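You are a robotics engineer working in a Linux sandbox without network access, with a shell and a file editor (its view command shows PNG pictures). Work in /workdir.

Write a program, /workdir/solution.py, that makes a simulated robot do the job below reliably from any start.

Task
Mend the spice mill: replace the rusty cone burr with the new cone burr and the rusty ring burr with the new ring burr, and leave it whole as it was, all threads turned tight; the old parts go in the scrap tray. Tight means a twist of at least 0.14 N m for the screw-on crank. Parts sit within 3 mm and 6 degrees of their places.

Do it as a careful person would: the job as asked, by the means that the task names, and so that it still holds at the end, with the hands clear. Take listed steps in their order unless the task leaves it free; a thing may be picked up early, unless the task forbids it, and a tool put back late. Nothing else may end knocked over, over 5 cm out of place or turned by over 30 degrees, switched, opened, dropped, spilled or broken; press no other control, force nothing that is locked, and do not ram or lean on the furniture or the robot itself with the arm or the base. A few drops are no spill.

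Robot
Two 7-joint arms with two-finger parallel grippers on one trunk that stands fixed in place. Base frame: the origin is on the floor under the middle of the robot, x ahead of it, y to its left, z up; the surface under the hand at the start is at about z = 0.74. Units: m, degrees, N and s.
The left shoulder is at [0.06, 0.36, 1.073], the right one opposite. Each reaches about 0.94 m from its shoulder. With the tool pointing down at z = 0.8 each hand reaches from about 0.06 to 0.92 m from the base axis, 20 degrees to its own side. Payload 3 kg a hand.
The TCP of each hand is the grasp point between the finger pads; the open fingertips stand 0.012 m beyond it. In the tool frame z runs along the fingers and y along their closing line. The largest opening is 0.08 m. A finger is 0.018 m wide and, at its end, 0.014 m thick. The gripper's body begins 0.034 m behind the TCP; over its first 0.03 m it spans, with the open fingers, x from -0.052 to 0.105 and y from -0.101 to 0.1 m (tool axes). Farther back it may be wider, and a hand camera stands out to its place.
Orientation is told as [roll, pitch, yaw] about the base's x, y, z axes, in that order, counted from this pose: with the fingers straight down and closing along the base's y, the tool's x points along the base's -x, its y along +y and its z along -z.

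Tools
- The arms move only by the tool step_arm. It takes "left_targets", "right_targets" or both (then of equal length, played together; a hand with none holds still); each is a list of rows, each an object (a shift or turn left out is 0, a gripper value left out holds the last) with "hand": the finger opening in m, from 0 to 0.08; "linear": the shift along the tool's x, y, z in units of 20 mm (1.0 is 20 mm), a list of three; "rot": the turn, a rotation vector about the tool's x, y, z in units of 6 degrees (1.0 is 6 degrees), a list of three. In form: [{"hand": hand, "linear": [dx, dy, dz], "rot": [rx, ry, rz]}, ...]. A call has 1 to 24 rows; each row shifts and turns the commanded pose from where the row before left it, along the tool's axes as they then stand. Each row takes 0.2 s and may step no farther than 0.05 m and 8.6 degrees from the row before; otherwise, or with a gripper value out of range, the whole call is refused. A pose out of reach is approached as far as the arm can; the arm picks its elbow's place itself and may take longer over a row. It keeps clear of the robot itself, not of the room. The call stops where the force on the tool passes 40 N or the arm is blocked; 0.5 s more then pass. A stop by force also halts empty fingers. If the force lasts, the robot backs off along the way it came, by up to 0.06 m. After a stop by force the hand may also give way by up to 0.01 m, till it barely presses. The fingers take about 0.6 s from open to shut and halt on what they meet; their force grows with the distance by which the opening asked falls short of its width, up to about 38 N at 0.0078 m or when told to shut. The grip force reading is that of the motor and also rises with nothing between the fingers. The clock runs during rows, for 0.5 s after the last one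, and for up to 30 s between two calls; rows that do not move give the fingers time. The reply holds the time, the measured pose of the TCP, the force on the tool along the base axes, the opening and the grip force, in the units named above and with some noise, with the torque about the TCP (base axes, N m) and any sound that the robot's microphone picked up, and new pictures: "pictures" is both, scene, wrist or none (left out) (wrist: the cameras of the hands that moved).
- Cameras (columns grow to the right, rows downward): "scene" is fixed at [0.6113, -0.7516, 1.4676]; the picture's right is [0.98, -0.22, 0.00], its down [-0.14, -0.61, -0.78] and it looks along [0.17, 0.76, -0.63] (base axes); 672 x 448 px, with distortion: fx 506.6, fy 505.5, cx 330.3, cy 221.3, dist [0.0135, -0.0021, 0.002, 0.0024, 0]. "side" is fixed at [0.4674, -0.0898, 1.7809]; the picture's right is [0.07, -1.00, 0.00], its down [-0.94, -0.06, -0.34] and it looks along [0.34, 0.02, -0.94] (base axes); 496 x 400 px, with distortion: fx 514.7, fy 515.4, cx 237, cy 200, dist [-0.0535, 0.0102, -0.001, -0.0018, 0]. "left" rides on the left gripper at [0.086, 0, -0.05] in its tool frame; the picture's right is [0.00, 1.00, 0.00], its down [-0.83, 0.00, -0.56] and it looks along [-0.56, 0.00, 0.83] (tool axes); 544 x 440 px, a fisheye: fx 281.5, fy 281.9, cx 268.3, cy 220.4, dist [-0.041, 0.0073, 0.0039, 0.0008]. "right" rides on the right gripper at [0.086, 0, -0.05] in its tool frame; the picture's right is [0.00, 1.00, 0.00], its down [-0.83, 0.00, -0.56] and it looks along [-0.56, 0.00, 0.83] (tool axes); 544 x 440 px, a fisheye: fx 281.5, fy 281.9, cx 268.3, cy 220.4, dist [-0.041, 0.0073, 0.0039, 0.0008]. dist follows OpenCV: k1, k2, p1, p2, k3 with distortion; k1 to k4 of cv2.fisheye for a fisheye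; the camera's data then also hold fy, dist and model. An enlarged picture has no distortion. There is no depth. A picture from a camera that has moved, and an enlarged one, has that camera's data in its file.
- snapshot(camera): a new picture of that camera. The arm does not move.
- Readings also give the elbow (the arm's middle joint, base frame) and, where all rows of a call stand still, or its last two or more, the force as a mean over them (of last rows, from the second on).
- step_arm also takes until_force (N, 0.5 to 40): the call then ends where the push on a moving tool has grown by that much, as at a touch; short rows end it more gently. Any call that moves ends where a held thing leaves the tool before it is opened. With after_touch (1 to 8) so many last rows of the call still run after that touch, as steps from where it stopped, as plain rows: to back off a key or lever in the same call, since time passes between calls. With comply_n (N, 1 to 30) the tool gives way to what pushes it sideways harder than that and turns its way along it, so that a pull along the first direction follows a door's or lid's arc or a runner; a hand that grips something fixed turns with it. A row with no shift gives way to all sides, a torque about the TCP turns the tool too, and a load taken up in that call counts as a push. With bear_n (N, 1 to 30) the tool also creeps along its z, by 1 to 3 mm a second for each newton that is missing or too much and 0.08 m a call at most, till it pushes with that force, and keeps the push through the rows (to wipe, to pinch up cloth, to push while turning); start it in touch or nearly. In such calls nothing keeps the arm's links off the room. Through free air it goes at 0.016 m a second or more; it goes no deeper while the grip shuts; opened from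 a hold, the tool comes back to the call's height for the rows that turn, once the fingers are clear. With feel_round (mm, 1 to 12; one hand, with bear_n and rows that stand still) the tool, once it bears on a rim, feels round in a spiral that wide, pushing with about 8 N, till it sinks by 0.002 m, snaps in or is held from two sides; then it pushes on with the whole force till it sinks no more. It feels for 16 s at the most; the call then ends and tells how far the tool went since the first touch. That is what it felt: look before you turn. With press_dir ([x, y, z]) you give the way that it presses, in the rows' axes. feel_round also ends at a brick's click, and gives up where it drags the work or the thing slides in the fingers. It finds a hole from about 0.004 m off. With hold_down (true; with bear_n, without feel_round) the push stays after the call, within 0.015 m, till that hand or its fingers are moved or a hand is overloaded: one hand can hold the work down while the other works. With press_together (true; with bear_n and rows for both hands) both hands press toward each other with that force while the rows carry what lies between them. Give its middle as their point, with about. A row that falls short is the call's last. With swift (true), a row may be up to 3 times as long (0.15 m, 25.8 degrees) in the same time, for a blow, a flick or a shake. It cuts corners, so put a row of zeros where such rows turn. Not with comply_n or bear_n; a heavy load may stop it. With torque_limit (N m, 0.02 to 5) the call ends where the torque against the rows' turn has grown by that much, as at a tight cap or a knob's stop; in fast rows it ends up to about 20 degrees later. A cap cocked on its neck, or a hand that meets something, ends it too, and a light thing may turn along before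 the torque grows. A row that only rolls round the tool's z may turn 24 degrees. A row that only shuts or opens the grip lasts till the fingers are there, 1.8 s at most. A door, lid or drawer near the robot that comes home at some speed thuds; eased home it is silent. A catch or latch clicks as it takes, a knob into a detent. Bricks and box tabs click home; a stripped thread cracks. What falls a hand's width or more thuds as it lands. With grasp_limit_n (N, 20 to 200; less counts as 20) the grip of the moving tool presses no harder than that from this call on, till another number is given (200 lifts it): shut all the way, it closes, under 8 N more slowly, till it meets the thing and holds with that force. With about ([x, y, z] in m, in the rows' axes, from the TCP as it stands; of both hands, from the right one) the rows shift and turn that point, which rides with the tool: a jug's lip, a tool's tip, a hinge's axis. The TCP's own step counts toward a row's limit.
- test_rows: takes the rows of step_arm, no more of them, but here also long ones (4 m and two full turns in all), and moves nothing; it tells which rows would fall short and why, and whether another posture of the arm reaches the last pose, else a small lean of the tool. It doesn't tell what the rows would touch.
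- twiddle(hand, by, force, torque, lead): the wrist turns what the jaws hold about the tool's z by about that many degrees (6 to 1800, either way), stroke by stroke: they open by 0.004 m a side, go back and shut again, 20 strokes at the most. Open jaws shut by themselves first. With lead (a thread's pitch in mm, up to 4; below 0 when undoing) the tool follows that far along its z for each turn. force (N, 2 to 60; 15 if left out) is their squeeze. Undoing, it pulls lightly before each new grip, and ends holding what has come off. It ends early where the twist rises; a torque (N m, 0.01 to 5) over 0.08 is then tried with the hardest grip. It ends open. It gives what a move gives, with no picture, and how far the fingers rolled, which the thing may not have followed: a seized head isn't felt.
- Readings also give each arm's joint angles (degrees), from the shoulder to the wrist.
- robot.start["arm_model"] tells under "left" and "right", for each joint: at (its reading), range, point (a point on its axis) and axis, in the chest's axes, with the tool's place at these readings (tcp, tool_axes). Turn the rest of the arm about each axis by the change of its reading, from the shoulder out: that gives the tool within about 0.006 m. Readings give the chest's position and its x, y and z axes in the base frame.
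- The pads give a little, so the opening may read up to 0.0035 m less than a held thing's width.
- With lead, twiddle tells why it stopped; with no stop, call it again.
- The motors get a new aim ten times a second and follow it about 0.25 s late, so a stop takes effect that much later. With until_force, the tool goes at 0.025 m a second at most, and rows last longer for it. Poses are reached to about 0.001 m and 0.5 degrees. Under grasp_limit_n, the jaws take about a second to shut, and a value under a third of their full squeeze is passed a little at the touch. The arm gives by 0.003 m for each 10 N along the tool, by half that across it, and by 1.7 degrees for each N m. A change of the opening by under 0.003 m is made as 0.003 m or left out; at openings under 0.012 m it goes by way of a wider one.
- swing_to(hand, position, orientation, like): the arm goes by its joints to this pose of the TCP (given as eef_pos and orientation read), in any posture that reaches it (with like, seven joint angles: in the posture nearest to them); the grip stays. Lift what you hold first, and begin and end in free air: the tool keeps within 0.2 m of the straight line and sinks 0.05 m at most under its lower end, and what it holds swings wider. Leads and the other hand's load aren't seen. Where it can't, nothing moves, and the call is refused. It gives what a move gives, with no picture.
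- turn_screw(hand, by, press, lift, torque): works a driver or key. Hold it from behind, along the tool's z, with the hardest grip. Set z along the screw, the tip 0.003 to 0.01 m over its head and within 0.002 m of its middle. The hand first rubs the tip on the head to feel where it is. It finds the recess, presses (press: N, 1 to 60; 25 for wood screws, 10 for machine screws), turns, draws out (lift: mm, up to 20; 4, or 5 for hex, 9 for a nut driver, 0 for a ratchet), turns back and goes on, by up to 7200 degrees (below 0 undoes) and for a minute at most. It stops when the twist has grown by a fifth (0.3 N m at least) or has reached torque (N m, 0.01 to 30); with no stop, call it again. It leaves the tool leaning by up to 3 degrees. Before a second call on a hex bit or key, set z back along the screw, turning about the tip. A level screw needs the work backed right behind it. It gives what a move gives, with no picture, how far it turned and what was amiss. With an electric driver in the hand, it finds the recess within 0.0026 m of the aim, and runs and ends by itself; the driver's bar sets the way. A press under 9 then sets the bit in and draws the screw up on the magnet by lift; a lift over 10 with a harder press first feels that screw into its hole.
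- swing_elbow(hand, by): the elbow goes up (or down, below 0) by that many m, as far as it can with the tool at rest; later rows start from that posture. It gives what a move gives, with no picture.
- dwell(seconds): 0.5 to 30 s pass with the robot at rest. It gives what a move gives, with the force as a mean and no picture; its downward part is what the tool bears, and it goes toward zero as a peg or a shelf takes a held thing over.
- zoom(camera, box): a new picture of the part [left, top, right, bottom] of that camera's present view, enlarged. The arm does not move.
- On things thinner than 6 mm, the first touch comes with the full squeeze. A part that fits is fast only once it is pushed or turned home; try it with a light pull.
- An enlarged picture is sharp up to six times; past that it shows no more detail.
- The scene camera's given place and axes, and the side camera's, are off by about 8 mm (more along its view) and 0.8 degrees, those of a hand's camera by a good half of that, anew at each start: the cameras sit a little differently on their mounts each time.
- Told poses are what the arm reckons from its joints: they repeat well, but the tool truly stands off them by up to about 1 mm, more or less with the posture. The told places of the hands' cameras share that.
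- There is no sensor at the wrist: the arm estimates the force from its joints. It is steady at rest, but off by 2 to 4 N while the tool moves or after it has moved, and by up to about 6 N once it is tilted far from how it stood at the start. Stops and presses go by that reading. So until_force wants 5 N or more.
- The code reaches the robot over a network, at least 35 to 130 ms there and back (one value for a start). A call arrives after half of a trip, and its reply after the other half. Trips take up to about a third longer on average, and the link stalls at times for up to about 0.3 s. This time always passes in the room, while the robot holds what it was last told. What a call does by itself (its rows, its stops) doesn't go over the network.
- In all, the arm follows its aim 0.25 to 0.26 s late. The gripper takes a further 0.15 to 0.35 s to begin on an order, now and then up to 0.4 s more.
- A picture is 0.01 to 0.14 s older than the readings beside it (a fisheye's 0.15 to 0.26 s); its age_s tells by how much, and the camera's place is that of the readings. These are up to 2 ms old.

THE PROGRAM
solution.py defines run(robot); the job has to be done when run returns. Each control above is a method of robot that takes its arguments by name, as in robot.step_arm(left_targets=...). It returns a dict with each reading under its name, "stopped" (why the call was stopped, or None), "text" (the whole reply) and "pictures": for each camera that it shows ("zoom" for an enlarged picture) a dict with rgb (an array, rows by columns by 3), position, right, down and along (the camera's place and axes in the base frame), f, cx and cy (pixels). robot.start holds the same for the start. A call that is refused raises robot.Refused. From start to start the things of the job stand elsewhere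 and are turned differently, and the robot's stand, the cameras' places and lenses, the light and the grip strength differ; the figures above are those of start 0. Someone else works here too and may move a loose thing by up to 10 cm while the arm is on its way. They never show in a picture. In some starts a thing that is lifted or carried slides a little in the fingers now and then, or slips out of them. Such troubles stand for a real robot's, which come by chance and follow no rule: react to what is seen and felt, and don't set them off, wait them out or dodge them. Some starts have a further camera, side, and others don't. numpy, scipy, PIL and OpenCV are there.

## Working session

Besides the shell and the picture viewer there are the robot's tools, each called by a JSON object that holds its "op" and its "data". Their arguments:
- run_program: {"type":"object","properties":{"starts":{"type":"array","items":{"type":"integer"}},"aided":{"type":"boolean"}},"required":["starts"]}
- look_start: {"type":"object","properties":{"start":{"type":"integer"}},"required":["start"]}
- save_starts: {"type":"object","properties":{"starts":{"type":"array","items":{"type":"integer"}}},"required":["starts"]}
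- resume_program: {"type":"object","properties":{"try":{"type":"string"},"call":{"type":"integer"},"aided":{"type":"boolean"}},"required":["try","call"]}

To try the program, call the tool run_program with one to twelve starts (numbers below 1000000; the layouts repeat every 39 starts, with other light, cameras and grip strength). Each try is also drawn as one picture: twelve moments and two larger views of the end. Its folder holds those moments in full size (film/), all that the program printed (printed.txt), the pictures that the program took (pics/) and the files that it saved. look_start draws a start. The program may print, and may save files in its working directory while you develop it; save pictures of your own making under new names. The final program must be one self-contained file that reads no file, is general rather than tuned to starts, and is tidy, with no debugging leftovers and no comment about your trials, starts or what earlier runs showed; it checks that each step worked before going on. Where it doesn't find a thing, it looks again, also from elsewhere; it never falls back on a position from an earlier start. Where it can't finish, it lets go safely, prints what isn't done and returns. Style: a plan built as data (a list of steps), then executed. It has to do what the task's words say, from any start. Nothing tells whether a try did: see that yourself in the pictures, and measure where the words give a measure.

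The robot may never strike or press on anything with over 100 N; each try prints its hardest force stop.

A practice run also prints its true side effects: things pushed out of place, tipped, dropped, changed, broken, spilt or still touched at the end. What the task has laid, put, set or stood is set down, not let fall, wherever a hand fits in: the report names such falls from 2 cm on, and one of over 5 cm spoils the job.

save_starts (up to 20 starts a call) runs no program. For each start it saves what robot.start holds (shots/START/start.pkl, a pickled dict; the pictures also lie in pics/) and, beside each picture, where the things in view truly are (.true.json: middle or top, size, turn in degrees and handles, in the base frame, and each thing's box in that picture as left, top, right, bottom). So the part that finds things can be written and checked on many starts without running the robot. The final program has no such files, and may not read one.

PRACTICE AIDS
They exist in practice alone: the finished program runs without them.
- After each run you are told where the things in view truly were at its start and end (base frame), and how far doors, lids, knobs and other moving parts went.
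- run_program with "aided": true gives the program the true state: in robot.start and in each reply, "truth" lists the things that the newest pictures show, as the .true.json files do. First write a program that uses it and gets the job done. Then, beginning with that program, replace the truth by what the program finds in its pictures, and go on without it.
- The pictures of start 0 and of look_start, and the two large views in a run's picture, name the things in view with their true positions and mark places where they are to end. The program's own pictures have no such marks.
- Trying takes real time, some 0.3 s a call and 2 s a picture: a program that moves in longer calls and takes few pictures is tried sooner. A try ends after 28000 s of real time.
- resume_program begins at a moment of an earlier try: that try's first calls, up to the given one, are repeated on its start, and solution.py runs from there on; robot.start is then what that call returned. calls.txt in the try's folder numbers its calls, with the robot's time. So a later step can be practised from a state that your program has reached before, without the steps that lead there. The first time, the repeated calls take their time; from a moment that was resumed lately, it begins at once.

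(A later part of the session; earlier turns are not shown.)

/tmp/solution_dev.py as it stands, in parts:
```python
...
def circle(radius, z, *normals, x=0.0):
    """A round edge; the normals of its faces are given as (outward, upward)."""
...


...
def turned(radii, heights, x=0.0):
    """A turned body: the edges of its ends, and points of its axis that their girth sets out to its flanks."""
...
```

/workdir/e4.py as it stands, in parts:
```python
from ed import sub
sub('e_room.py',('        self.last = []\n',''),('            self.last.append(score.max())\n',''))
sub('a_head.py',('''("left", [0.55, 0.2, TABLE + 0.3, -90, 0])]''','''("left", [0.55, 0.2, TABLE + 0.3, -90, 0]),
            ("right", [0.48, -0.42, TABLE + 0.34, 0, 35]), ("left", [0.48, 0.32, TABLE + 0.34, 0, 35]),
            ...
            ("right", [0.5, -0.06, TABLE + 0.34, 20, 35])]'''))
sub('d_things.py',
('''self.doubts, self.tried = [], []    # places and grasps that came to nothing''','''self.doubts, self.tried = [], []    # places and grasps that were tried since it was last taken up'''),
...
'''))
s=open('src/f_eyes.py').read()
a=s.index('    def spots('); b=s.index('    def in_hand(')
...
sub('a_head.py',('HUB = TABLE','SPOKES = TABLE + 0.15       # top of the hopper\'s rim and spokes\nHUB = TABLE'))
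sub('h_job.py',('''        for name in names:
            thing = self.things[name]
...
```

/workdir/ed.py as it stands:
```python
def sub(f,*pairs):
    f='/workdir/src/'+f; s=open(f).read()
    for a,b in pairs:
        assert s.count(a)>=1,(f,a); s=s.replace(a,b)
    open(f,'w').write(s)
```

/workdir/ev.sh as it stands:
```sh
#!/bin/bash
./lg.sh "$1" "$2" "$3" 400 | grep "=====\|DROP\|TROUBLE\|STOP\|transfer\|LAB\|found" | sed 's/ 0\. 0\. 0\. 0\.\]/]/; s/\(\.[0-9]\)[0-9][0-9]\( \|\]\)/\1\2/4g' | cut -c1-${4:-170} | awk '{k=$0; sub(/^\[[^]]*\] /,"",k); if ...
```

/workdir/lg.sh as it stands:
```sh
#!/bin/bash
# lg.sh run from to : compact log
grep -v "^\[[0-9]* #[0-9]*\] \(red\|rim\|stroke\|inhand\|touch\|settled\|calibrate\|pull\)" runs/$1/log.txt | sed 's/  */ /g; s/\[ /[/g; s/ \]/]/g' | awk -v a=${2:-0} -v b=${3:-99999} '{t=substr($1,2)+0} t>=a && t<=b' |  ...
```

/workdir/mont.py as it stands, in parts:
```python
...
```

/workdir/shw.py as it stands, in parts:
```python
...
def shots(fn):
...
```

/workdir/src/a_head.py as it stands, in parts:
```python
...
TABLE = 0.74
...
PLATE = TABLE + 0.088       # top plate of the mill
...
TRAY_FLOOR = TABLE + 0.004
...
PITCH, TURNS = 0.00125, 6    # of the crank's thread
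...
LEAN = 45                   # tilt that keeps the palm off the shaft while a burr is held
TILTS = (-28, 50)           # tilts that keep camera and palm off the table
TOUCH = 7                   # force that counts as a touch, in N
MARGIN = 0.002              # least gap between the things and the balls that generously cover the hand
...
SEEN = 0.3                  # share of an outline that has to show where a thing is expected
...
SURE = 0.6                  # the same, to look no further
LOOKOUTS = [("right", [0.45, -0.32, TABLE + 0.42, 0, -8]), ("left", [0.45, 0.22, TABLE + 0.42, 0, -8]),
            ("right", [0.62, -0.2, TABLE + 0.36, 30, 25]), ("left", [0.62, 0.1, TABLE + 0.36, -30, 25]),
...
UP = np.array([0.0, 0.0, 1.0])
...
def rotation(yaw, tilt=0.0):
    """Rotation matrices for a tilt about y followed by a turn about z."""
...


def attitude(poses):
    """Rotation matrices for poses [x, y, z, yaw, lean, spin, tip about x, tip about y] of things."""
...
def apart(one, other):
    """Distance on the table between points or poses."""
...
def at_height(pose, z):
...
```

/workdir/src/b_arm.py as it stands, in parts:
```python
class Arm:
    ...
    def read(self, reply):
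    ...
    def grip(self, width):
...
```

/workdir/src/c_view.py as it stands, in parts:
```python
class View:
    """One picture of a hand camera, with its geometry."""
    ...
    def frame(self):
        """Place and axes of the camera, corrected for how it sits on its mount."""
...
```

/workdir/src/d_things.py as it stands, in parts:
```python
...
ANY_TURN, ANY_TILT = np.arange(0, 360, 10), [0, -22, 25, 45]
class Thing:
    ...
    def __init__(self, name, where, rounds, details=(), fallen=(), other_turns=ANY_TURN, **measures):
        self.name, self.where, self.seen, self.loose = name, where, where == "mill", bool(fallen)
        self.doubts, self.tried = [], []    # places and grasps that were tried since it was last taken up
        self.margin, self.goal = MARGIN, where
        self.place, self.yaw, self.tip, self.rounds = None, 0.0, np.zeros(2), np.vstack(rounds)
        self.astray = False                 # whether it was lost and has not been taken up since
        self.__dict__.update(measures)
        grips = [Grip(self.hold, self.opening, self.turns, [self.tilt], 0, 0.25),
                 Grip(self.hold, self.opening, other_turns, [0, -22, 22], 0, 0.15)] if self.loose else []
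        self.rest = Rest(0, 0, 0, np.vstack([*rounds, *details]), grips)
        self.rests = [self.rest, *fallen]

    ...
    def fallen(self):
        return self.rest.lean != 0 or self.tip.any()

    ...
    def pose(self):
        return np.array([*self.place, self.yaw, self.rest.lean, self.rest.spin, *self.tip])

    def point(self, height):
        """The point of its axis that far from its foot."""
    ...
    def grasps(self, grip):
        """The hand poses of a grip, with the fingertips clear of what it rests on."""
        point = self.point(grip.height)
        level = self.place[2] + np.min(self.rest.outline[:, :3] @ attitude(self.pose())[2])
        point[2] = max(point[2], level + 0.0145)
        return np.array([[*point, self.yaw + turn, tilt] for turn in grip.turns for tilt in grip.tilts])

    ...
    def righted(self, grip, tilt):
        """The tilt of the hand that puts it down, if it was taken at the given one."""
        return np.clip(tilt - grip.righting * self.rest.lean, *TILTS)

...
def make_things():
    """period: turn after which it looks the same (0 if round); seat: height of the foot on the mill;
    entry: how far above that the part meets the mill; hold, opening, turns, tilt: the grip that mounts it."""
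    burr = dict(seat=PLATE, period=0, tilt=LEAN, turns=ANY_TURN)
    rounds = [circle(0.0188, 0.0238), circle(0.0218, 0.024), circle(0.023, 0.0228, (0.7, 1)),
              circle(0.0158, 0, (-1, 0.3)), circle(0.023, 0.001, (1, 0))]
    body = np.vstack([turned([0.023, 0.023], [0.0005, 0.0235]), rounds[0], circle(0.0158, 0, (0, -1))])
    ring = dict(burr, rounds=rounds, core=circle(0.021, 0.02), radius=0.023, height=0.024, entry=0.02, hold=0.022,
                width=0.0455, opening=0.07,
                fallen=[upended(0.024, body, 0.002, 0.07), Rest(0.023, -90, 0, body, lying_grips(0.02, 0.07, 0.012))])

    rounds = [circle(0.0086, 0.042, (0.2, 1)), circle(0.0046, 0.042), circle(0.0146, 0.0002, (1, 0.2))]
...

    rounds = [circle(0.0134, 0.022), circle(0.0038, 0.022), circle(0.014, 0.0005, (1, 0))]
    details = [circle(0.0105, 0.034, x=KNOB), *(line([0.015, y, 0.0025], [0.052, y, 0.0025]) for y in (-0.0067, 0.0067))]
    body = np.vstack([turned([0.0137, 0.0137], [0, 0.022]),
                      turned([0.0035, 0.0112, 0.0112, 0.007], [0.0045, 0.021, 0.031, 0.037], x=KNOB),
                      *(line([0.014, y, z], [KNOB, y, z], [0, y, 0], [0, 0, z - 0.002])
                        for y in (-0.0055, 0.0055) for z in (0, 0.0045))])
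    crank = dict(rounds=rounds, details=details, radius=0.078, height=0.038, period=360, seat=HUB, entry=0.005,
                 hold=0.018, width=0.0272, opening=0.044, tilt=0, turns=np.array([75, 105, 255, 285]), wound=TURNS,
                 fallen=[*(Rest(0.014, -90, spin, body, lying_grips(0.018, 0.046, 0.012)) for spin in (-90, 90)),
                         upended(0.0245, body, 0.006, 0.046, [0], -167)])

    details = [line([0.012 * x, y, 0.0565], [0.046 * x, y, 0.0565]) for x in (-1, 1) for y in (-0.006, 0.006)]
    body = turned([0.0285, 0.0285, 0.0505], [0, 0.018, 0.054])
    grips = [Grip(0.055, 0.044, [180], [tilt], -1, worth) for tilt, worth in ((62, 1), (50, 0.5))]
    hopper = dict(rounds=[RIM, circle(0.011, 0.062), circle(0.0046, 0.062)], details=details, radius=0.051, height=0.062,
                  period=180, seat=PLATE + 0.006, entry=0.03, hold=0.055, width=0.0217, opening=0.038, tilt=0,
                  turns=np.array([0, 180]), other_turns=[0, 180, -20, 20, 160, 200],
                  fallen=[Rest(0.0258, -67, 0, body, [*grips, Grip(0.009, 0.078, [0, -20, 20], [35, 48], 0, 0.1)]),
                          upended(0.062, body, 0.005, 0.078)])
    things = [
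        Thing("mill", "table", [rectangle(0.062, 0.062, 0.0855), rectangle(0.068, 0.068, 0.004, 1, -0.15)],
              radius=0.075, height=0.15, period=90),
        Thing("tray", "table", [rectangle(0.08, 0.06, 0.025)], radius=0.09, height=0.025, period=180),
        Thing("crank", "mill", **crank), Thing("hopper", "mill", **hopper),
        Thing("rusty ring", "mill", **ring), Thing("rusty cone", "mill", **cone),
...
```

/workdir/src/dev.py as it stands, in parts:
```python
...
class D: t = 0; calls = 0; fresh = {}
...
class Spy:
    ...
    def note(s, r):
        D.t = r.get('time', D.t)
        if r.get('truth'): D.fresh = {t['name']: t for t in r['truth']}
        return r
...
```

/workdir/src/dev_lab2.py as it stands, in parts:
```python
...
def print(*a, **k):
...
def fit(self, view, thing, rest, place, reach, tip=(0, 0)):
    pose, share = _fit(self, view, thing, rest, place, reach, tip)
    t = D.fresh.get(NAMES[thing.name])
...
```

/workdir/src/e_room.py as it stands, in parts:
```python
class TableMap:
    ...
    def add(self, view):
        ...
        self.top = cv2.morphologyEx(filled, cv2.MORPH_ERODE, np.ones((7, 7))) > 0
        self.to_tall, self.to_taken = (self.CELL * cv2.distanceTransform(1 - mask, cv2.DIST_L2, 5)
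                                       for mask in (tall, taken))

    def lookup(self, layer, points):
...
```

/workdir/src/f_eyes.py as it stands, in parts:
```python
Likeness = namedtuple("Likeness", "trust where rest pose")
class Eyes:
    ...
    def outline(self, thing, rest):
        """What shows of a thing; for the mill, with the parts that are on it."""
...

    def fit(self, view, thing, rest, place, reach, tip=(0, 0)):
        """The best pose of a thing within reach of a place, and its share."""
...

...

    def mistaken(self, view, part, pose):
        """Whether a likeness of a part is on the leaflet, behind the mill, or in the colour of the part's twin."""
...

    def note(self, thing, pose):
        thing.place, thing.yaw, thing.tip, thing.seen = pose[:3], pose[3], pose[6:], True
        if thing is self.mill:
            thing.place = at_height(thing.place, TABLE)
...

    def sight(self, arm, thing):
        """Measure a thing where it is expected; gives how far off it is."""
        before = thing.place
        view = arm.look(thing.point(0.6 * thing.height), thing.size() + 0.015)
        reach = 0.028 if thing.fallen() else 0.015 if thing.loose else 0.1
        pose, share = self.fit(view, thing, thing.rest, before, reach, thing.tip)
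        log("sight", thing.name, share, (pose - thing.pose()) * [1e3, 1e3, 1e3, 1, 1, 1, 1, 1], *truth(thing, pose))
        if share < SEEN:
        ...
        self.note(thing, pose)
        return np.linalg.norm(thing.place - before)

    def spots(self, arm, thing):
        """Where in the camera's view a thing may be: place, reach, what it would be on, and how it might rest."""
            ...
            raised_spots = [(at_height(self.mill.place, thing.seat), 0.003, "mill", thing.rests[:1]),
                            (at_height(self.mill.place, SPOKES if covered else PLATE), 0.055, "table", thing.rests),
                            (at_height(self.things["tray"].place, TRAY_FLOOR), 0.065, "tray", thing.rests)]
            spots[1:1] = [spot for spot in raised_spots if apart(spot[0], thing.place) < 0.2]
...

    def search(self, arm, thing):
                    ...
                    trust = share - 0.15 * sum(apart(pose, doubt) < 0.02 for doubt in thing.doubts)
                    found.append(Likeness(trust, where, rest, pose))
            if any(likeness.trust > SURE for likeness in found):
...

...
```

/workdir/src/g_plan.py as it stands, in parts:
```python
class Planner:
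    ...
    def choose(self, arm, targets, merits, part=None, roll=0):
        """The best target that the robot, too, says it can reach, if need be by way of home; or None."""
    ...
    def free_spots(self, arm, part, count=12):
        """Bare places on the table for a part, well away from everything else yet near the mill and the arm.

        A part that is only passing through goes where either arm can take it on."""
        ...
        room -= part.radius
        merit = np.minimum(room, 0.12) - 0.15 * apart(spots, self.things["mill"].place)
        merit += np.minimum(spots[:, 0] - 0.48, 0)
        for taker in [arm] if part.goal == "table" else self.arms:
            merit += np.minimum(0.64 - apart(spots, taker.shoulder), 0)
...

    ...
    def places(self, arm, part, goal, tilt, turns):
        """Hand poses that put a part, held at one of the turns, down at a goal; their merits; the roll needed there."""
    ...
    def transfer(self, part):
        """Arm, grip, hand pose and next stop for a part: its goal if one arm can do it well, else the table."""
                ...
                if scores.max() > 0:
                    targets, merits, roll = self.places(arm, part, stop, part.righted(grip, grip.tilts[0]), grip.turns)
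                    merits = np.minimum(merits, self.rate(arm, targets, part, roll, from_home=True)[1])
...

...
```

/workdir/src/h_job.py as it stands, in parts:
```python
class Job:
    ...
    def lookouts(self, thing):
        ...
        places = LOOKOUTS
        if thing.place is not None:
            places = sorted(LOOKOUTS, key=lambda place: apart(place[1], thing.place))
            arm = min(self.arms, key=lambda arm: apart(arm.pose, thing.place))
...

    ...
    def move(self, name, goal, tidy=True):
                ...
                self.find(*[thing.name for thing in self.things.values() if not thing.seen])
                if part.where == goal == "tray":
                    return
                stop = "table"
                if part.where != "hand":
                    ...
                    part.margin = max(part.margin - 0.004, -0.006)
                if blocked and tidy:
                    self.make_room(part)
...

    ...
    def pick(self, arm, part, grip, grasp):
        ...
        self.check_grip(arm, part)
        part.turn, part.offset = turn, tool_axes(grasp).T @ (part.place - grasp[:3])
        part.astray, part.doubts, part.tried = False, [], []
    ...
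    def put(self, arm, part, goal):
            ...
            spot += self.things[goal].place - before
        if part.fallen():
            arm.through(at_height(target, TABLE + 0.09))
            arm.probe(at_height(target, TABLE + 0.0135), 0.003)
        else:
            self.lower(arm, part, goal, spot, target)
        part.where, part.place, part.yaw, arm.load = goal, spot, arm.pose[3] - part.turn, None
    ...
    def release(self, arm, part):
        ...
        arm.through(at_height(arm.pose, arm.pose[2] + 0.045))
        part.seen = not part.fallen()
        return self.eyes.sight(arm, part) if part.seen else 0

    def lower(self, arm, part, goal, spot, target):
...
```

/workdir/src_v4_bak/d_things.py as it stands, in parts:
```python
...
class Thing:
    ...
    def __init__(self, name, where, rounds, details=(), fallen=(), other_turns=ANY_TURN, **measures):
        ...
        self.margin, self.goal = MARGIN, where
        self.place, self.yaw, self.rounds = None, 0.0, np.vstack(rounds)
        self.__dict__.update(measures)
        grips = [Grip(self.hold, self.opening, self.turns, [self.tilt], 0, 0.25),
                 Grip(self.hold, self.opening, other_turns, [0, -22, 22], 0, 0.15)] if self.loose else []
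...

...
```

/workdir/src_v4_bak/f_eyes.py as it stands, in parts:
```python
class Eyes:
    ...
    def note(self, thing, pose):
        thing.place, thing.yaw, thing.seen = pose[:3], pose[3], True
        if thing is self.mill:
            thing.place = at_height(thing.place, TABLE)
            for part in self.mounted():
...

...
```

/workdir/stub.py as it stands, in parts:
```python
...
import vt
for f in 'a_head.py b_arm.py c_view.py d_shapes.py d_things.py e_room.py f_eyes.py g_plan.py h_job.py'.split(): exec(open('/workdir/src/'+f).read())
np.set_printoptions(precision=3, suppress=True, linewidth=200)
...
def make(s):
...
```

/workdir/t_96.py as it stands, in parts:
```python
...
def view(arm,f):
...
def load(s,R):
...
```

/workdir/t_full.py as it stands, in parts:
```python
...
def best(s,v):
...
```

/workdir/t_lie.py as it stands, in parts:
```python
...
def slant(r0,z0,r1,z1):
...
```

View /workdir/m1.png

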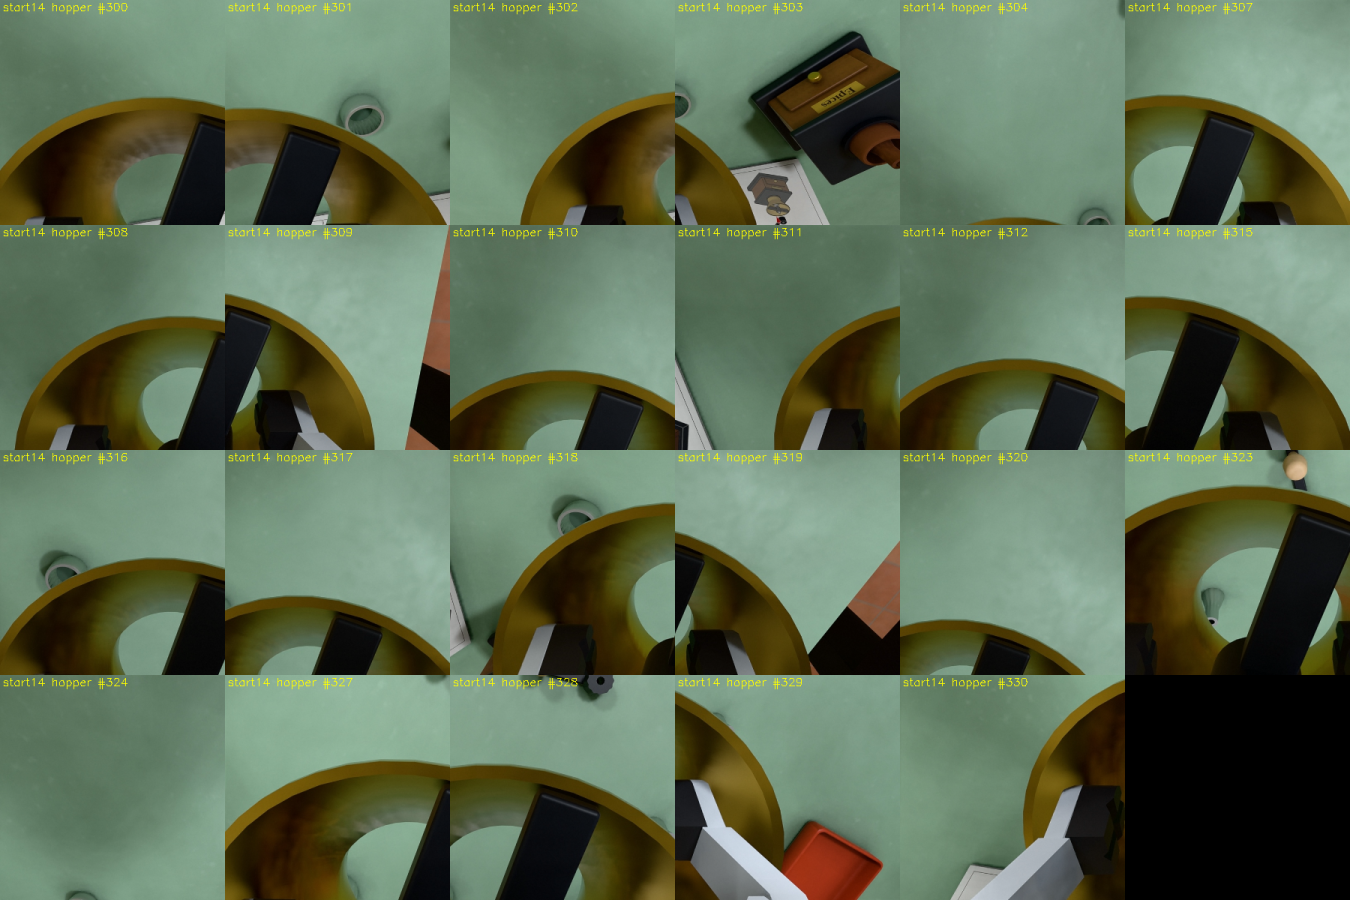

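```bash
cd /workdir; cat > e5.py <<'E'
from ed import sub
sub('d_things.py',
('''        self.place, self.yaw, self.tip, self.rounds = None, 0.0, np.zeros(2), np.vstack(rounds)
''','''        self.place, self.yaw, self.rounds = None, 0.0, np.vstack(rounds)
        self.slant = np.zeros(4)            # lean, spin and tips beyond those of its rest, if it is propped up
'''),
('self.rest.lean != 0 or self.tip.any()','self.rest.lean != 0 or self.slant.any()'),
('np.array([*self.place, self.yaw, self.rest.lean, self.rest.spin, *self.tip])','np.r_[self.place, self.yaw, self.slant + [self.rest.lean, self.rest.spin, 0, 0]]'),
('''        return np.array([[*point, self.yaw + turn, tilt] for turn in grip.turns for tilt in grip.tilts])''',
'''        return np.array([[*point, self.yaw + turn, tilt + grip.righting * self.slant[0]]
                         for turn in grip.turns for tilt in grip.tilts])'''),
('grip.righting * self.rest.lean','grip.righting * self.pose()[4]'))
sub('g_plan.py',('part.righted(grip, grip.tilts[0])','part.righted(grip, grasps[0, 4])'))
s=open('src/f_eyes.py').read()
a=s.index('    def fit('); b=s.index('    def mistaken(')
s=s[:a]+'''    def fit(self, view, thing, rest, place, reach, most=180):
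        """The best pose of a thing within reach of a place and turned by at most so much, and its share."""
        step = np.clip(thing.radius / 14, 0.002, 0.003 if thing.loose else 0.005)
        step += 0.001 * (rest.lean % 180 != 0)
        depth = 0 if view.arm.mount.any() else step
        turn = most if rest.lean % 180 else 0 if rest.lean else thing.period / 2
        pose = np.array([*place, thing.yaw, rest.lean, rest.spin, 0, 0])
        pose, share = view.fit(self.outline(thing, rest), pose, [reach, reach, depth, turn], step)
        if thing.astray and SEEN / 2 < share < SURE:
            propped, better = self.fit_propped(view, thing, rest, pose)
            if better - TOLL > share:
                return propped, better - TOLL
        return pose, share

    def fit_propped(self, view, part, rest, pose):
        """The best pose near a given one of a part that leans on something, and its share."""
        step = 0.12 * np.linalg.norm(rest.outline[:, :3], axis=1).max()
        sight_line, axes = view.frame()[0] - pose[:3], attitude(pose)
        pivots = [UP, rotation(pose[3])[:, 1], axes[:, 2], *np.eye(2, 3)]
        moves = np.eye(8)
        moves[2, :3] = sight_line / sight_line[2]
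        moves[3:, :3] = np.radians(np.cross(axes @ rest.outline[:, :3].mean(0), pivots))
        turns = [14, 28, 28 * (rest.spin != 0)] if abs(rest.lean + 90) < 45 else [7 * (part.period > 0), 0, 0, 28, 28]
        return view.fit(rest.outline, pose, [2 * step, 2 * step, step, *turns], step, moves)

'''+s[b:]
open('src/f_eyes.py','w').write(s)
sub('f_eyes.py',
('''        thing.place, thing.yaw, thing.tip, thing.seen = pose[:3], pose[3], pose[6:], True
''','''        thing.place, thing.yaw, thing.seen = pose[:3], pose[3], True
        thing.slant = pose[4:] - [thing.rest.lean, thing.rest.spin, 0, 0]
'''),
('''        before = thing.place
''','''        before = thing.point(thing.height / 2)
'''),
('''        reach = 0.028 if thing.fallen() else 0.015 if thing.loose else 0.1
        pose, share = self.fit(view, thing, thing.rest, before, reach, thing.tip)
''','''        if thing.slant.any():
            pose, share = self.fit_propped(view, thing, thing.rest, thing.pose())
        else:
            pose, share = self.fit(view, thing, thing.rest, thing.place, 0.015 if thing.loose else 0.1, 30)
'''),
('return np.linalg.norm(thing.place - before)','return np.linalg.norm(thing.point(thing.height / 2) - before)'),
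('SPOKES if covered else PLATE), 0.055,','SPOKES if covered else PLATE), 0.07,'),
('''TRAY_FLOOR), 0.065, "tray", thing.rests)]''','''TRAY_FLOOR), 0.07, "table", thing.rests)]'''),
('''                    found.append(Likeness(trust, where, rest, pose))''','''                    found.append(Likeness(trust, "tray" if self.in_tray(thing, pose) else where, rest, pose))'''),
('''    def note(self''','''    def in_tray(self, thing, pose):
        tray = self.things["tray"]
        middle = pose[:3] + attitude(pose) @ UP * thing.height / 2
        return thing.astray and (np.abs((middle - tray.place) @ rotation(tray.yaw)) < [0.069, 0.049, 0.032]).all()

    def note(self'''))
sub('a_head.py',('LOOKOUTS = [','TOLL = 0.1                  # taken off the share where a part is supposed to be propped up\nLOOKOUTS = ['))
sub('h_job.py',('''                if blocked and tidy:''','''                if tidy and (blocked or len(part.doubts) > 1):'''),
('''        part.seen = not part.fallen()
        return self.eyes.sight(arm, part) if part.seen else 0
''','''        if part.fallen():
            arm.grip(0.08)
            part.seen = False
        return self.eyes.sight(arm, part) if part.seen else 0
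'''))
sub('dev_lab2.py',('reach, tip=(0, 0)):','reach, most=180):'),('reach, tip)','reach, most)'))
sub('dev.py',("if r.get('truth'): D.fresh =","if 'truth' in r and r.get('pictures'): D.fresh ="))
E
python3 e5.py; cat > t_prop.py <<'E'
from t_96 import *
from shw import shots
import copy
def sview(arm,s):
    a=copy.copy(arm); a.mount=s['mount']; p=dict(s['pic']); p['rgb']=cv2.imdecode(s['png'],1); return View(a,p)
if __name__=='__main__':
  job=make(14); E=job.eyes; T=job.things; arm=job.arms[0]
  S={s['calls']:s for s in shots('runs/043_start14/shots.pkl')}
  th=T['hopper']; th.astray=True; best=(0,)
  v=sview(arm,S[177])
  for rest in th.rests:
    t=time.time(); p,s=E.fit(v,th,rest,S[177]['place']+rest.rise*UP,0.07); print(rest.lean,round(s,2),p,p[:3]+attitude(p)@UP*0.031,round(time.time()-t,1))
    if s>best[0]: best=(s,rest,p)
  th.rest=best[1]; E.note(th,best[2])
  for c in 184,190,194,266,276,278:
    p,s=E.fit_propped(sview(arm,S[c]),th,th.rest,th.pose()); print(c,round(s,2),p,p[:3]+attitude(p)@UP*0.031)
  th=T['rusty ring']; th.astray=True; v=sview(arm,S[411])
  for rest in th.rests:
    t=time.time(); p,s=E.fit(v,th,rest,S[411]['place']+rest.rise*UP,0.07); print(rest.lean,round(s,2),p,round(time.time()-t,1))
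  S={s['calls']:s for s in shots('runs/043_start7/shots.pkl')}
  th=T['new cone']; th.astray=True; th.rest=th.rests[1]; E.note(th,np.array([0.547,0.06,0.754,-194.3,-98.5,0,0,0]))
  for c in 787,793,797,822,825:
    p,s=E.fit(sview(arm,S[c]),th,th.rest,th.place,0.015,30); print(c,round(s,2),p)
E
python3 t_prop.py
```

```text
0 0.65 [  0.769   0.032   0.85  -39.736   0.      0.    -21.289 -28.57 ] [0.754 0.043 0.875] 2.7
-67 0.75 [  0.782   0.028   0.837 -32.728 -36.662   0.      0.      0.   ] [0.766 0.038 0.862] 2.1
-180 0.25 [   0.725    0.077    0.91   -30.227 -180.       0.     -34.719  -36.821] [0.743 0.06  0.891] 0.8
184 0.35 [  0.768   0.038   0.821 -39.092 -29.833   0.      0.      0.   ] [0.756 0.048 0.848]
190 0.34 [  0.773   0.041   0.828 -16.821 -32.242   0.      0.      0.   ] [0.757 0.046 0.854]
194 0.75 [  0.772   0.034   0.85  -32.981 -38.137   0.      0.      0.   ] [0.756 0.044 0.875]
266 0.3 [  0.78    0.038   0.822 -26.171 -38.189   0.      0.      0.   ] [0.763 0.046 0.847]
276 0.44 [  0.771   0.036   0.837 -28.465 -33.866   0.      0.      0.   ] [0.755 0.045 0.863]
278 0.5 [  0.763   0.044   0.84  -13.437 -11.69    0.      0.      0.   ] [0.757 0.046 0.87 ]
0 0.48 [  0.759   0.097   0.828 -41.      0.      0.      0.      0.   ] 0.4
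-180 0.29 [   0.764    0.041    0.852  -41.    -180.       0.       0.       0.   ] 0.4
-90 0.31 [   0.795    0.057    0.857 -132.801  -93.558    0.       0.       0.   ] 2.0
787 0.49 [   0.546    0.059    0.754 -192.127  -98.5      0.       0.       0.   ]
793 0.26 [   0.553    0.062    0.741 -199.708  -74.851    0.       0.       0.   ]
797 0.38 [   0.546    0.06     0.754 -194.853  -98.5      0.       0.       0.   ]
822 0.6 [   0.546    0.06     0.754 -194.847  -98.5      0.       0.       0.   ]
825 0.29 [   0.548    0.053    0.754 -182.355  -98.5      0.       0.       0.   ]
```

```bash
cd /workdir; cat > e6.py <<'E'
from ed import sub
sub('d_things.py',('''    body = turned([0.0285, 0.0285, 0.0505], [0, 0.018, 0.054])
''','''    body = np.vstack([turned([0.0285, 0.0285, 0.0505], [0, 0.018, 0.054]), circle(0.0473, 0.0545), circle(0.0245, 0, (0, -1))])
'''))
E
cat > t_hop.py <<'E'
from t_prop import *
job=make(14); E=job.eyes; th=job.things['hopper']; th.astray=True
base=turned([0.0285, 0.0285, 0.0505], [0, 0.018, 0.054])
V={'base':base,'in':np.vstack([base,circle(0.0473,0.0545)]),'in+hub':np.vstack([base,circle(0.0473,0.0545),circle(0.011,0.062)])}
for r in .0235,.0245,.0255,.0265: V[f'th{r}']=np.vstack([V['in'],circle(r,0,(0,-1))])
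n=0; tot={k:[] for k in V}
for fn in sorted(glob.glob('runs/0[34][39]_*/shots.pkl')):
    for s in shots(fn):
        t=s['truth']
        if s['name']!='hopper' or not t or t['tilt']<60 or np.abs(np.array(t['centre'][:2])-s['place'][:2]).max()>0.035 or s['place'][2]>0.75: continue
        n+=1
        if n%2: continue
        v=sview(job.arms[0],s); rest=th.rests[1+(t['tilt']>150)]; th.astray=False; out=[]
        p,sh=E.fit(v,th,rest,np.r_[t['centre'][:2],TABLE+rest.rise],0.035)
        for k,o in V.items():
            q,sh=v.fit(o,p,[0.002,0.002,0,2*(t['tilt']<150)],0.002); out.append(round(float(sh),2)); tot[k].append(sh)
        print(fn[5:16],s['calls'],t['tilt'],out)
print({k:round(float(np.mean(x)),3) for k,x in tot.items()})
E
python3 t_hop.py | tail -32
```

```text
043_start7/ 254 67 [0.43, 0.46, 0.46, 0.46, 0.46, 0.46, 0.46]
043_start7/ 279 177 [0.45, 0.46, 0.46, 0.36, 0.42, 0.5, 0.32]
043_start7/ 303 67 [0.52, 0.56, 0.57, 0.56, 0.56, 0.56, 0.56]
043_start7/ 307 67 [0.54, 0.56, 0.56, 0.56, 0.56, 0.56, 0.56]
043_start7/ 312 67 [0.57, 0.54, 0.55, 0.54, 0.54, 0.54, 0.54]
043_start7/ 1114 180 [0.7, 0.7, 0.7, 0.55, 0.66, 0.72, 0.58]
043_start7/ 1121 180 [0.49, 0.49, 0.49, 0.42, 0.44, 0.51, 0.49]
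043_start7/ 1146 67 [0.46, 0.53, 0.55, 0.53, 0.53, 0.53, 0.53]
043_start7/ 1152 67 [0.5, 0.58, 0.59, 0.58, 0.58, 0.58, 0.58]
043_start7/ 1159 67 [0.31, 0.34, 0.34, 0.33, 0.33, 0.33, 0.33]
043_start7/ 1185 67 [0.56, 0.6, 0.61, 0.6, 0.6, 0.6, 0.6]
043_start7/ 1196 67 [0.55, 0.53, 0.54, 0.53, 0.53, 0.53, 0.53]
043_start7/ 1245 179 [0.41, 0.42, 0.42, 0.33, 0.38, 0.52, 0.29]
043_start7/ 1262 180 [0.65, 0.65, 0.65, 0.57, 0.63, 0.61, 0.51]
043_start7/ 1269 180 [0.48, 0.48, 0.48, 0.42, 0.41, 0.49, 0.47]
043_start7/ 1290 67 [0.53, 0.52, 0.52, 0.52, 0.52, 0.52, 0.52]
043_start7/ 1294 67 [0.56, 0.56, 0.55, 0.56, 0.56, 0.56, 0.56]
043_start7/ 1301 67 [0.44, 0.45, 0.45, 0.45, 0.45, 0.45, 0.45]
043_start7/ 1324 67 [0.47, 0.53, 0.53, 0.52, 0.52, 0.52, 0.52]
043_start7/ 1344 67 [0.53, 0.53, 0.54, 0.53, 0.53, 0.53, 0.53]
043_start7/ 1348 67 [0.57, 0.56, 0.56, 0.56, 0.56, 0.56, 0.56]
043_start7/ 1353 67 [0.58, 0.51, 0.52, 0.51, 0.51, 0.51, 0.51]
043_start7/ 1370 180 [0.63, 0.63, 0.63, 0.5, 0.57, 0.64, 0.54]
043_start7/ 1376 180 [0.53, 0.53, 0.53, 0.43, 0.45, 0.54, 0.51]
043_start7/ 1405 179 [0.54, 0.54, 0.55, 0.43, 0.46, 0.63, 0.39]
043_start7/ 1434 177 [0.69, 0.69, 0.69, 0.53, 0.64, 0.72, 0.54]
043_start7/ 1441 177 [0.61, 0.61, 0.61, 0.48, 0.52, 0.64, 0.55]
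043_start7/ 1469 180 [0.5, 0.51, 0.51, 0.4, 0.42, 0.57, 0.32]
043_start7/ 1487 180 [0.63, 0.63, 0.63, 0.52, 0.6, 0.59, 0.48]
043_start7/ 1495 180 [0.56, 0.57, 0.57, 0.46, 0.5, 0.59, 0.51]
043_start7/ 1515 180 [0.51, 0.52, 0.52, 0.42, 0.43, 0.58, 0.37]
{'base': 0.551, 'in': 0.556, 'in+hub': 0.558, 'th0.0235': 0.505, 'th0.0245': 0.526, 'th0.0255': 0.564, 'th0.0265': 0.506}
```

```bash
cd /workdir; sed -i 's/circle(0.0245, 0, (0, -1))/circle(0.0255, 0, (0, -1))/' e6.py; python3 e6.py; python3 t_prop.py | head -9; ./ev.sh 043_start7 1560 2900 130 | sed 's/the commanded pose is now the measured one//; s/ err.*//' | grep -v STOP | awk 'NR>18' | head -75
```

```text
0 0.65 [  0.769   0.032   0.85  -39.736   0.      0.    -21.289 -28.57 ] [0.754 0.043 0.875] 3.1
-67 0.62 [  0.78    0.034   0.856 -22.468 -48.907   0.      0.      0.   ] [0.759 0.043 0.876] 3.4
-180 0.15 [   0.745    0.036    0.89   -41.    -180.       0.       0.       0.   ] [0.745 0.036 0.859] 0.1
184 0.41 [  0.767   0.032   0.839 -40.221   0.      0.    -22.472 -28.471] [0.753 0.044 0.864]
190 0.59 [  0.771   0.033   0.852 -39.123   0.      0.    -22.422 -31.205] [0.755 0.044 0.877]
194 0.77 [  0.771   0.033   0.851 -38.522   0.      0.    -22.2   -30.999] [0.755 0.044 0.876]
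266 0.55 [  0.77    0.032   0.85  -39.23    0.      0.    -22.08  -30.369] [0.755 0.043 0.875]
276 0.64 [  0.771   0.033   0.852 -39.315   0.      0.    -22.583 -31.045] [0.755 0.044 0.877]
278 0.74 [  0.771   0.033   0.851 -38.33    0.      0.    -22.356 -30.873] [0.755 0.044 0.876]
[2159 #1188] transfer hopper right [0.477 0.011 0.784 164.8 62.] -1 1 table
[2212 #1217] found hopper table 0.83 [0.697 -0.456 0.74 -96.96]
[2212 #1217] transfer hopper right [0.697 -0.456 0.809 -96.96 0.] 0 1.0 table
[2249 #1236] TROUBLE the right arm was stopped: stopped in row 3 (right hand): the held thing left the tool; the commanded pose is
[2255 #1242] found hopper table 0.64 [0.547 -0.143 0.802 -97.2 -180. 0. 0. 0.] truth [0.547, -0.143, 0.7] 179 -138.0
[2255 #1242] transfer hopper right [0.547 -0.143 0.797 32.7 -27.] 1 1 table
[2283 #1256] TROUBLE the right arm was stopped: stopped in row 5 (right hand): the held thing left the tool; the commanded pose is
[2289 #1262] found hopper table 0.69 [0.552 -0.164 0.802 -101.7 -180. 0. 0. 0.] truth [0.554, -0.163, 0.7] 180 -142.0
[2289 #1262] transfer hopper right [0.552 -0.164 0.797 28.2 -27.] 1 1 table
[2358 #1294] found hopper table 0.58 [0.691 -0.437 0.753 127.2 -67. 0. 14.3 -14.1] truth [0.703, -0.464, 0.7] 67 92.0
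[2358 #1294] transfer hopper right [0.695 -0.444 0.756 127.2 35.] 0 0.1 table
[2416 #1321] found hopper table 0.63 [0.491 -0.385 0.761 -2.3 -67. 0. 0.1 1.5] truth [0.462, -0.384, 0.7] 67 -30.0
[2416 #1321] transfer hopper right [0.483 -0.385 0.764 -2.3 35.] 0 0.1 table
[2476 #1349] found hopper table 0.59 [0.699 -0.452 0.766 22.2 -67. 0. 0. 0.] truth [0.673, -0.464, 0.7] 67 -5.0
[2476 #1349] transfer hopper right [0.652 -0.471 0.787 -157.7 62.] -1 1 table
[2514 #1363] TROUBLE the right arm was stopped: stopped in row 11 (right hand): the held thing left the tool; the commanded pose i
[2524 #1370] found hopper table 0.62 [0.893 -0.339 0.802 22.2 -180. 0. 0. 0.] truth [0.893, -0.34, 0.7] 180 -175.0
[2524 #1370] transfer hopper right [0.893 -0.339 0.797 22.2 -27.] 1 1 table
[2595 #1402] found hopper table 0.72 [0.42 -0.451 0.802 0.1 -180. 0. 0. 0.] truth [0.421, -0.451, 0.771] 179 157.0
[2595 #1402] transfer hopper right [0.42 -0.451 0.797 110.1 -27.] 1 1 table
[2654 #1434] found hopper table 0.72 [0.718 -0.57 0.802 -9.8 -180. 0. 0. 0.] truth [0.718, -0.569, 0.771] 177 148.0
[2654 #1434] transfer hopper right [0.718 -0.57 0.797 -9.8 -27.] 1 1 table
[2723 #1466] found hopper table 0.72 [0.351 -0.423 0.802 0.4 -180. 0. 0. 0.] truth [0.352, -0.423, 0.7] 180 162.0
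[2723 #1466] transfer hopper right [0.351 -0.423 0.797 170.4 -27.] 1 1 table
[2750 #1480] TROUBLE the right arm was stopped: stopped in row 4 (right hand): the held thing left the tool; the commanded pose is
[2762 #1487] found hopper table 0.64 [0.353 -0.423 0.802 -5.2 -180. 0. 0. 0.] truth [0.354, -0.423, 0.7] 180 161.0
[2762 #1487] transfer hopper right [0.353 -0.423 0.797 164.7 -27.] 1 1 table
[2795 #1504] TROUBLE the right arm was stopped: stopped in row 5 (right hand): the held thing left the tool; the commanded pose is
[2806 #1511] found hopper table 0.64 [0.35 -0.423 0.802 -5.257 -180. 0. 0. 0.] truth [0.351, -0.423, 0.7] 180 157.0
[2806 #1511] transfer hopper right [0.35 -0.423 0.797 164.743 -27.] 1 1 table
[2845 #1529] TROUBLE the right arm was stopped: stopped in row 12 (right hand): the held thing left the tool; the commanded pose i
[2855 #1536] found hopper table 0.73 [0.785 -0.562 0.74 -15.151]
[2855 #1536] transfer hopper right [0.785 -0.562 0.809 -15.1 0.] 0 1.0 table
```

```bash
cd /workdir; ./lg.sh 043_start7 2289 2730 120 | grep "put\|sight\|HEARD\|STOP" | cut -c1-110; python3 shw.py 043_start7:1376-1402,1405-1434; awk '$2>2560 && $2<2596' runs/043_start7/calls.txt | cut -c1-100 | tr '\n' ';'
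```

```text
[2301 #1265] sight hopper 0.51 [1.589 1.497 -1.649 1.709 0. 0. 0.077 -0.641] truth [0.554, -0.163, 0.771] 180 
[2306 #1269] sight hopper 0.34 [0.977 1.166 0.007 -2.544 0. 0. -0.814 1.196] truth [0.554, -0.163, 0.771] 180 
[2319 #1276] put hopper table [0.695 -0.455 0.795 120. 50.]
[2371 #1297] sight hopper 0.54 [-2.515 -1.189 8.135 -3.709 0. 0. -10.242 3.946] truth [0.703, -0.464, 0.778] 6
[2377 #1301] sight hopper 0.39 [-0.232 0.997 1.931 1.7 0. 0. 5.509 0.232] truth [0.703, -0.464, 0.778] 67 92.0
[2390 #1308] put hopper table [0.485 -0.385 0.795 0. 35.]
[2424 #1324] sight hopper 0.58 [-0.319 0.451 0. -0.021 0. 0. 0. 0.] truth [0.462, -0.384, 0.778] 67 -30.0
[2428 #1326] sight hopper 0.33 [4.033 -1.937 -0.869 -2.673 0. 0. 6.551 -7.75] truth [0.462, -0.384, 0.778] 67 
[2438 #1331] put hopper table [0.695 -0.455 0.795 20. 35.]
[2498 #1353] sight hopper 0.56 [-0.266 -0.501 0. 0.191 0. 0. 0. 0.] truth [0.673, -0.464, 0.778] 67 -5.0
[2502 #1356] sight hopper 0.6 [0.621 0.339 0. -0.159 0. 0. 0. 0.] truth [0.673, -0.464, 0.778] 67 -5.0
[2514 #1363] STOP step_arm stopped in row 11 (right hand): the held thing left the tool; the commanded pose is
[2514 #1363] HEARD heard: thud
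[2536 #1373] sight hopper 0.5 [0. -0.555 0. 0. 0. 0. 0. 0.] truth [0.893, -0.34, 0.771] 180 -175.0
[2540 #1376] sight hopper 0.56 [0.372 0.456 -0.338 0.509 0. 0. 0.082 -0.419] truth [0.893, -0.34, 0.771] 180 -
[2552 #1383] put hopper table [0.555 -0.455 0.795 -0. 50.]
[2606 #1405] sight hopper 0.54 [0.343 0.831 0. 0. 0. 0. 0. 0.] truth [0.421, -0.451, 0.771] 179 157.0
[2611 #1409] sight hopper 0.54 [-0.305 0.555 0. 0. 0. 0. 0. 0.] truth [0.421, -0.451, 0.771] 179 157.0
[2626 #1418] put hopper table [0.695 -0.455 0.795 100. 50.]
[2664 #1437] sight hopper 0.53 [-0.159 0.279 -1.664 2.825 0. 0. -0.279 -0.791] truth [0.718, -0.569, 0.771] 17
[2670 #1441] sight hopper 0.48 [0.471 0.276 0.926 -6.728 0. 0. 0.069 1.169] truth [0.718, -0.569, 0.771] 177 1
[2680 #1447] put hopper table [0.485 -0.42 0.795 -0. 50.]
9
1542 2561.7 s step_arm;1543 2562.7 s step_arm;1544 2564.3 s step_arm;1545 2565.7 s step_arm;1546 2567.4 s step_arm;1547 2568.4 s step_arm;1548 2569.8 s step_arm;1549 2571.0 s step_arm;1550 2571.1 s test_rows;1551 2573.7 s step_arm;1552 2573.8 s snapshot;1553 2574.1 s zoom;1554 2578.6 s zoom;1555 2582.6 s zoom;1556 2587.5 s zoom;1557 2591.1 s test_rows;1558 2594.9 s step_arm;1559 2595.0 s snapshot;1560 2595.3 s zoom;
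```

```bash
cd /workdir; cat > e7.py <<'E'
from ed import sub
sub('a_head.py',('''TILTS = (-28, 50)           # tilts that keep camera and palm off the table
''',''))
sub('d_things.py',('grip.righting * self.pose()[4], *TILTS)','grip.righting * self.pose()[4], -28, self.steepest)'),
('''    entry: how far above that the part meets the mill; hold, opening, turns, tilt: the grip that mounts it."""
    burr = dict(seat=PLATE, period=0, tilt=LEAN, turns=ANY_TURN)''','''    entry: how far above that the part meets the mill; hold, opening, turns, tilt: the grip that mounts it;
    steepest: the tilt that still keeps the palm off the table when the part is set down."""
    burr = dict(seat=PLATE, period=0, tilt=LEAN, steepest=50, turns=ANY_TURN)'''),
('opening=0.044, tilt=0, turns=np.array([75, 105, 255, 285]), wound=TURNS,','opening=0.044, tilt=0, steepest=50, turns=[75, 105, 255, 285], wound=TURNS,'),
('turns=np.array([0, 180]), other_turns','steepest=65, turns=[0, 180], other_turns'))
sub('e_room.py',('''        self.to_tall, self.to_taken = (self.CELL * cv2.distanceTransform(1 - mask, cv2.DIST_L2, 5)
                                       for mask in (tall, taken))''','''        beyond = cv2.fillConvexPoly(np.ones_like(tall), cv2.convexHull(cv2.findNonZero(1 - taken)), 0)
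        self.to_tall, self.to_taken, self.to_edge = (self.CELL * cv2.distanceTransform(1 - mask, cv2.DIST_L2, 5)
                                                     for mask in (tall, taken, beyond))'''))
sub('g_plan.py',('''        """Bare places on the table for a part, well away from everything else yet near the mill and the arm.
''','''        """Bare places for a part, well away from the table's edges and everything else, yet near at hand.
'''),
('''            if thing.place is not None:
                room =''','''            if thing.place is not None and not (thing is part and part.fallen()):
                room ='''),
('''0.15 * apart(spots, self.things["mill"].place)
        merit += np.minimum(spots[:, 0] - 0.48, 0)
''','''0.15 * apart(spots, (part if part.fallen() else self.things["mill"]).place)
        merit += np.minimum(spots[:, 0] - 0.48, 0) + 0.3 * np.minimum(self.table.lookup(self.table.to_edge, spots), 0.25)
'''))
sub('h_job.py',('''                if part.where == goal == "tray":
                    return
''','''                standing = part.astray and not part.fallen() and part.place[2] < TRAY_FLOOR
                if part.where == goal == "tray" or (part.where == goal == "table" and standing):
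                    part.astray, part.doubts = False, []
                    return
'''),
('''        part.turn, part.offset = turn, tool_axes''','''        part.turn = 0 if grip.righting > 0 else turn
        part.offset = tool_axes'''))
E
python3 e7.py; cat t_cover.py | head -40; cat > t_park.py <<'E'
from t_96 import *
for d in sorted(glob.glob('runs/04[02]_*')):
    s=int(d.split('start')[1])%39; job=load(s,d); T=job.things; P=job.planner; out=[]
    for n in 'crank','hopper':
        th=T[n]; th.goal='table'; arm,grip,grasp,stop=P.transfer(th); tg,m,roll=P.places(arm,th,'table',0,[0]); t=P.choose(arm,tg,m,th); th.where='table'; th.place=at_height(t[:3],TABLE); th.yaw=t[3]-(grasp[3]-th.yaw)
        out+=[arm.hand[0],t[:2],'edge',round(float(job.table.lookup(job.table.to_edge,t)),2),'dist',round(float(apart(t,job.mill.place)),2)]
    for n,g in ('rusty ring','tray'),('rusty cone','tray'),('new cone','mill'),('new ring','mill'),('hopper','mill'),('crank','mill'):
        th=T[n]; th.goal=g
        try: arm,grip,grasp,stop=P.transfer(th); out.append(arm.hand[0]+('' if stop==g else '*'))
        except Blocked: out.append('BLOCKED')
        th.where=g; th.place=at_height(T[g].place,th.seat if g=='mill' else TRAY_FLOOR)+(0 if g=='mill' else np.array([0.04*('cone' in n),0,0]))
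    print(s,*out,flush=True)
E
python3 t_park.py
```

```text
from stub import *
import collections
rng=np.random.default_rng(int(sys.argv[1])); C=collections.Counter(); t0=time.time()
while time.time()-t0<200:
    s=int(rng.integers(0,20)); job=make(s); T=job.things; P=job.planner; arm=job.arms[0]
    for n in ('crank','hopper'):
        T[n].where='hand'; sp=P.free_spots(arm,T[n])[0]; T[n].place=sp; T[n].where='table'
    for _ in range(3):
        name=rng.choice(['crank','hopper','new cone','new ring','rusty ring','rusty cone']); th=T[name]; keep=(th.place,th.where,th.rest,th.yaw)
        base=th.place if rng.random()<0.5 else job.mill.place
        th.rest=th.rests[rng.integers(1,len(th.rests))]; th.where='table'
        for k in range(200):
            th.yaw=rng.uniform(-180,180); th.place=at_height(base+rng.normal(0,0.07,3),TABLE+th.rest.rise)
            pts=th.rest.outline[:,:3]@Rotation.from_euler('ZYZ',th.pose()[3:],degrees=True).as_matrix().T+th.place
            if 0.85>th.place[0]>0.33 and all(block_gap(pts,*b).min()>0.003 for o in T.values() if o is not th for b in o.blocks()): break
        try: a,g,grasp,stop=P.transfer(th,'table'); r='right' if g.righting else 'shift'
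        except Blocked: r='NONE'; 0 and print(s,name,th.rest.lean,th.place.round(2),round(th.yaw),'gaps',{o.name:round(float(min(block_gap(th.point(th.height/2),*b) for b in o.blocks())),3) for o in T.values() if o is not th and apart(o.place,th.place)<0.17 and o.where=='table'},flush=True)
        C[name.split()[-1],th.rest.lean,r]+=1; th.place,th.where,th.rest,th.yaw=keep
print({r:sum(v for k,v in C.items() if k[2]==r) for r in ('right','shift','NONE')},[(k[:2],v) for k,v in C.items() if k[2]=='NONE'])Traceback (most recent call last):
  File "/workdir/t_park.py", line 9, in <module>
    try: arm,grip,grasp,stop=P.transfer(th); out.append(arm.hand[0]+('' if stop==g else '*'))
                             ~~~~~~~~~~^^^^
  File "<string>", line 129, in transfer
  File "<string>", line 110, in places
stub.Trouble: there is no room for the rusty cone
```

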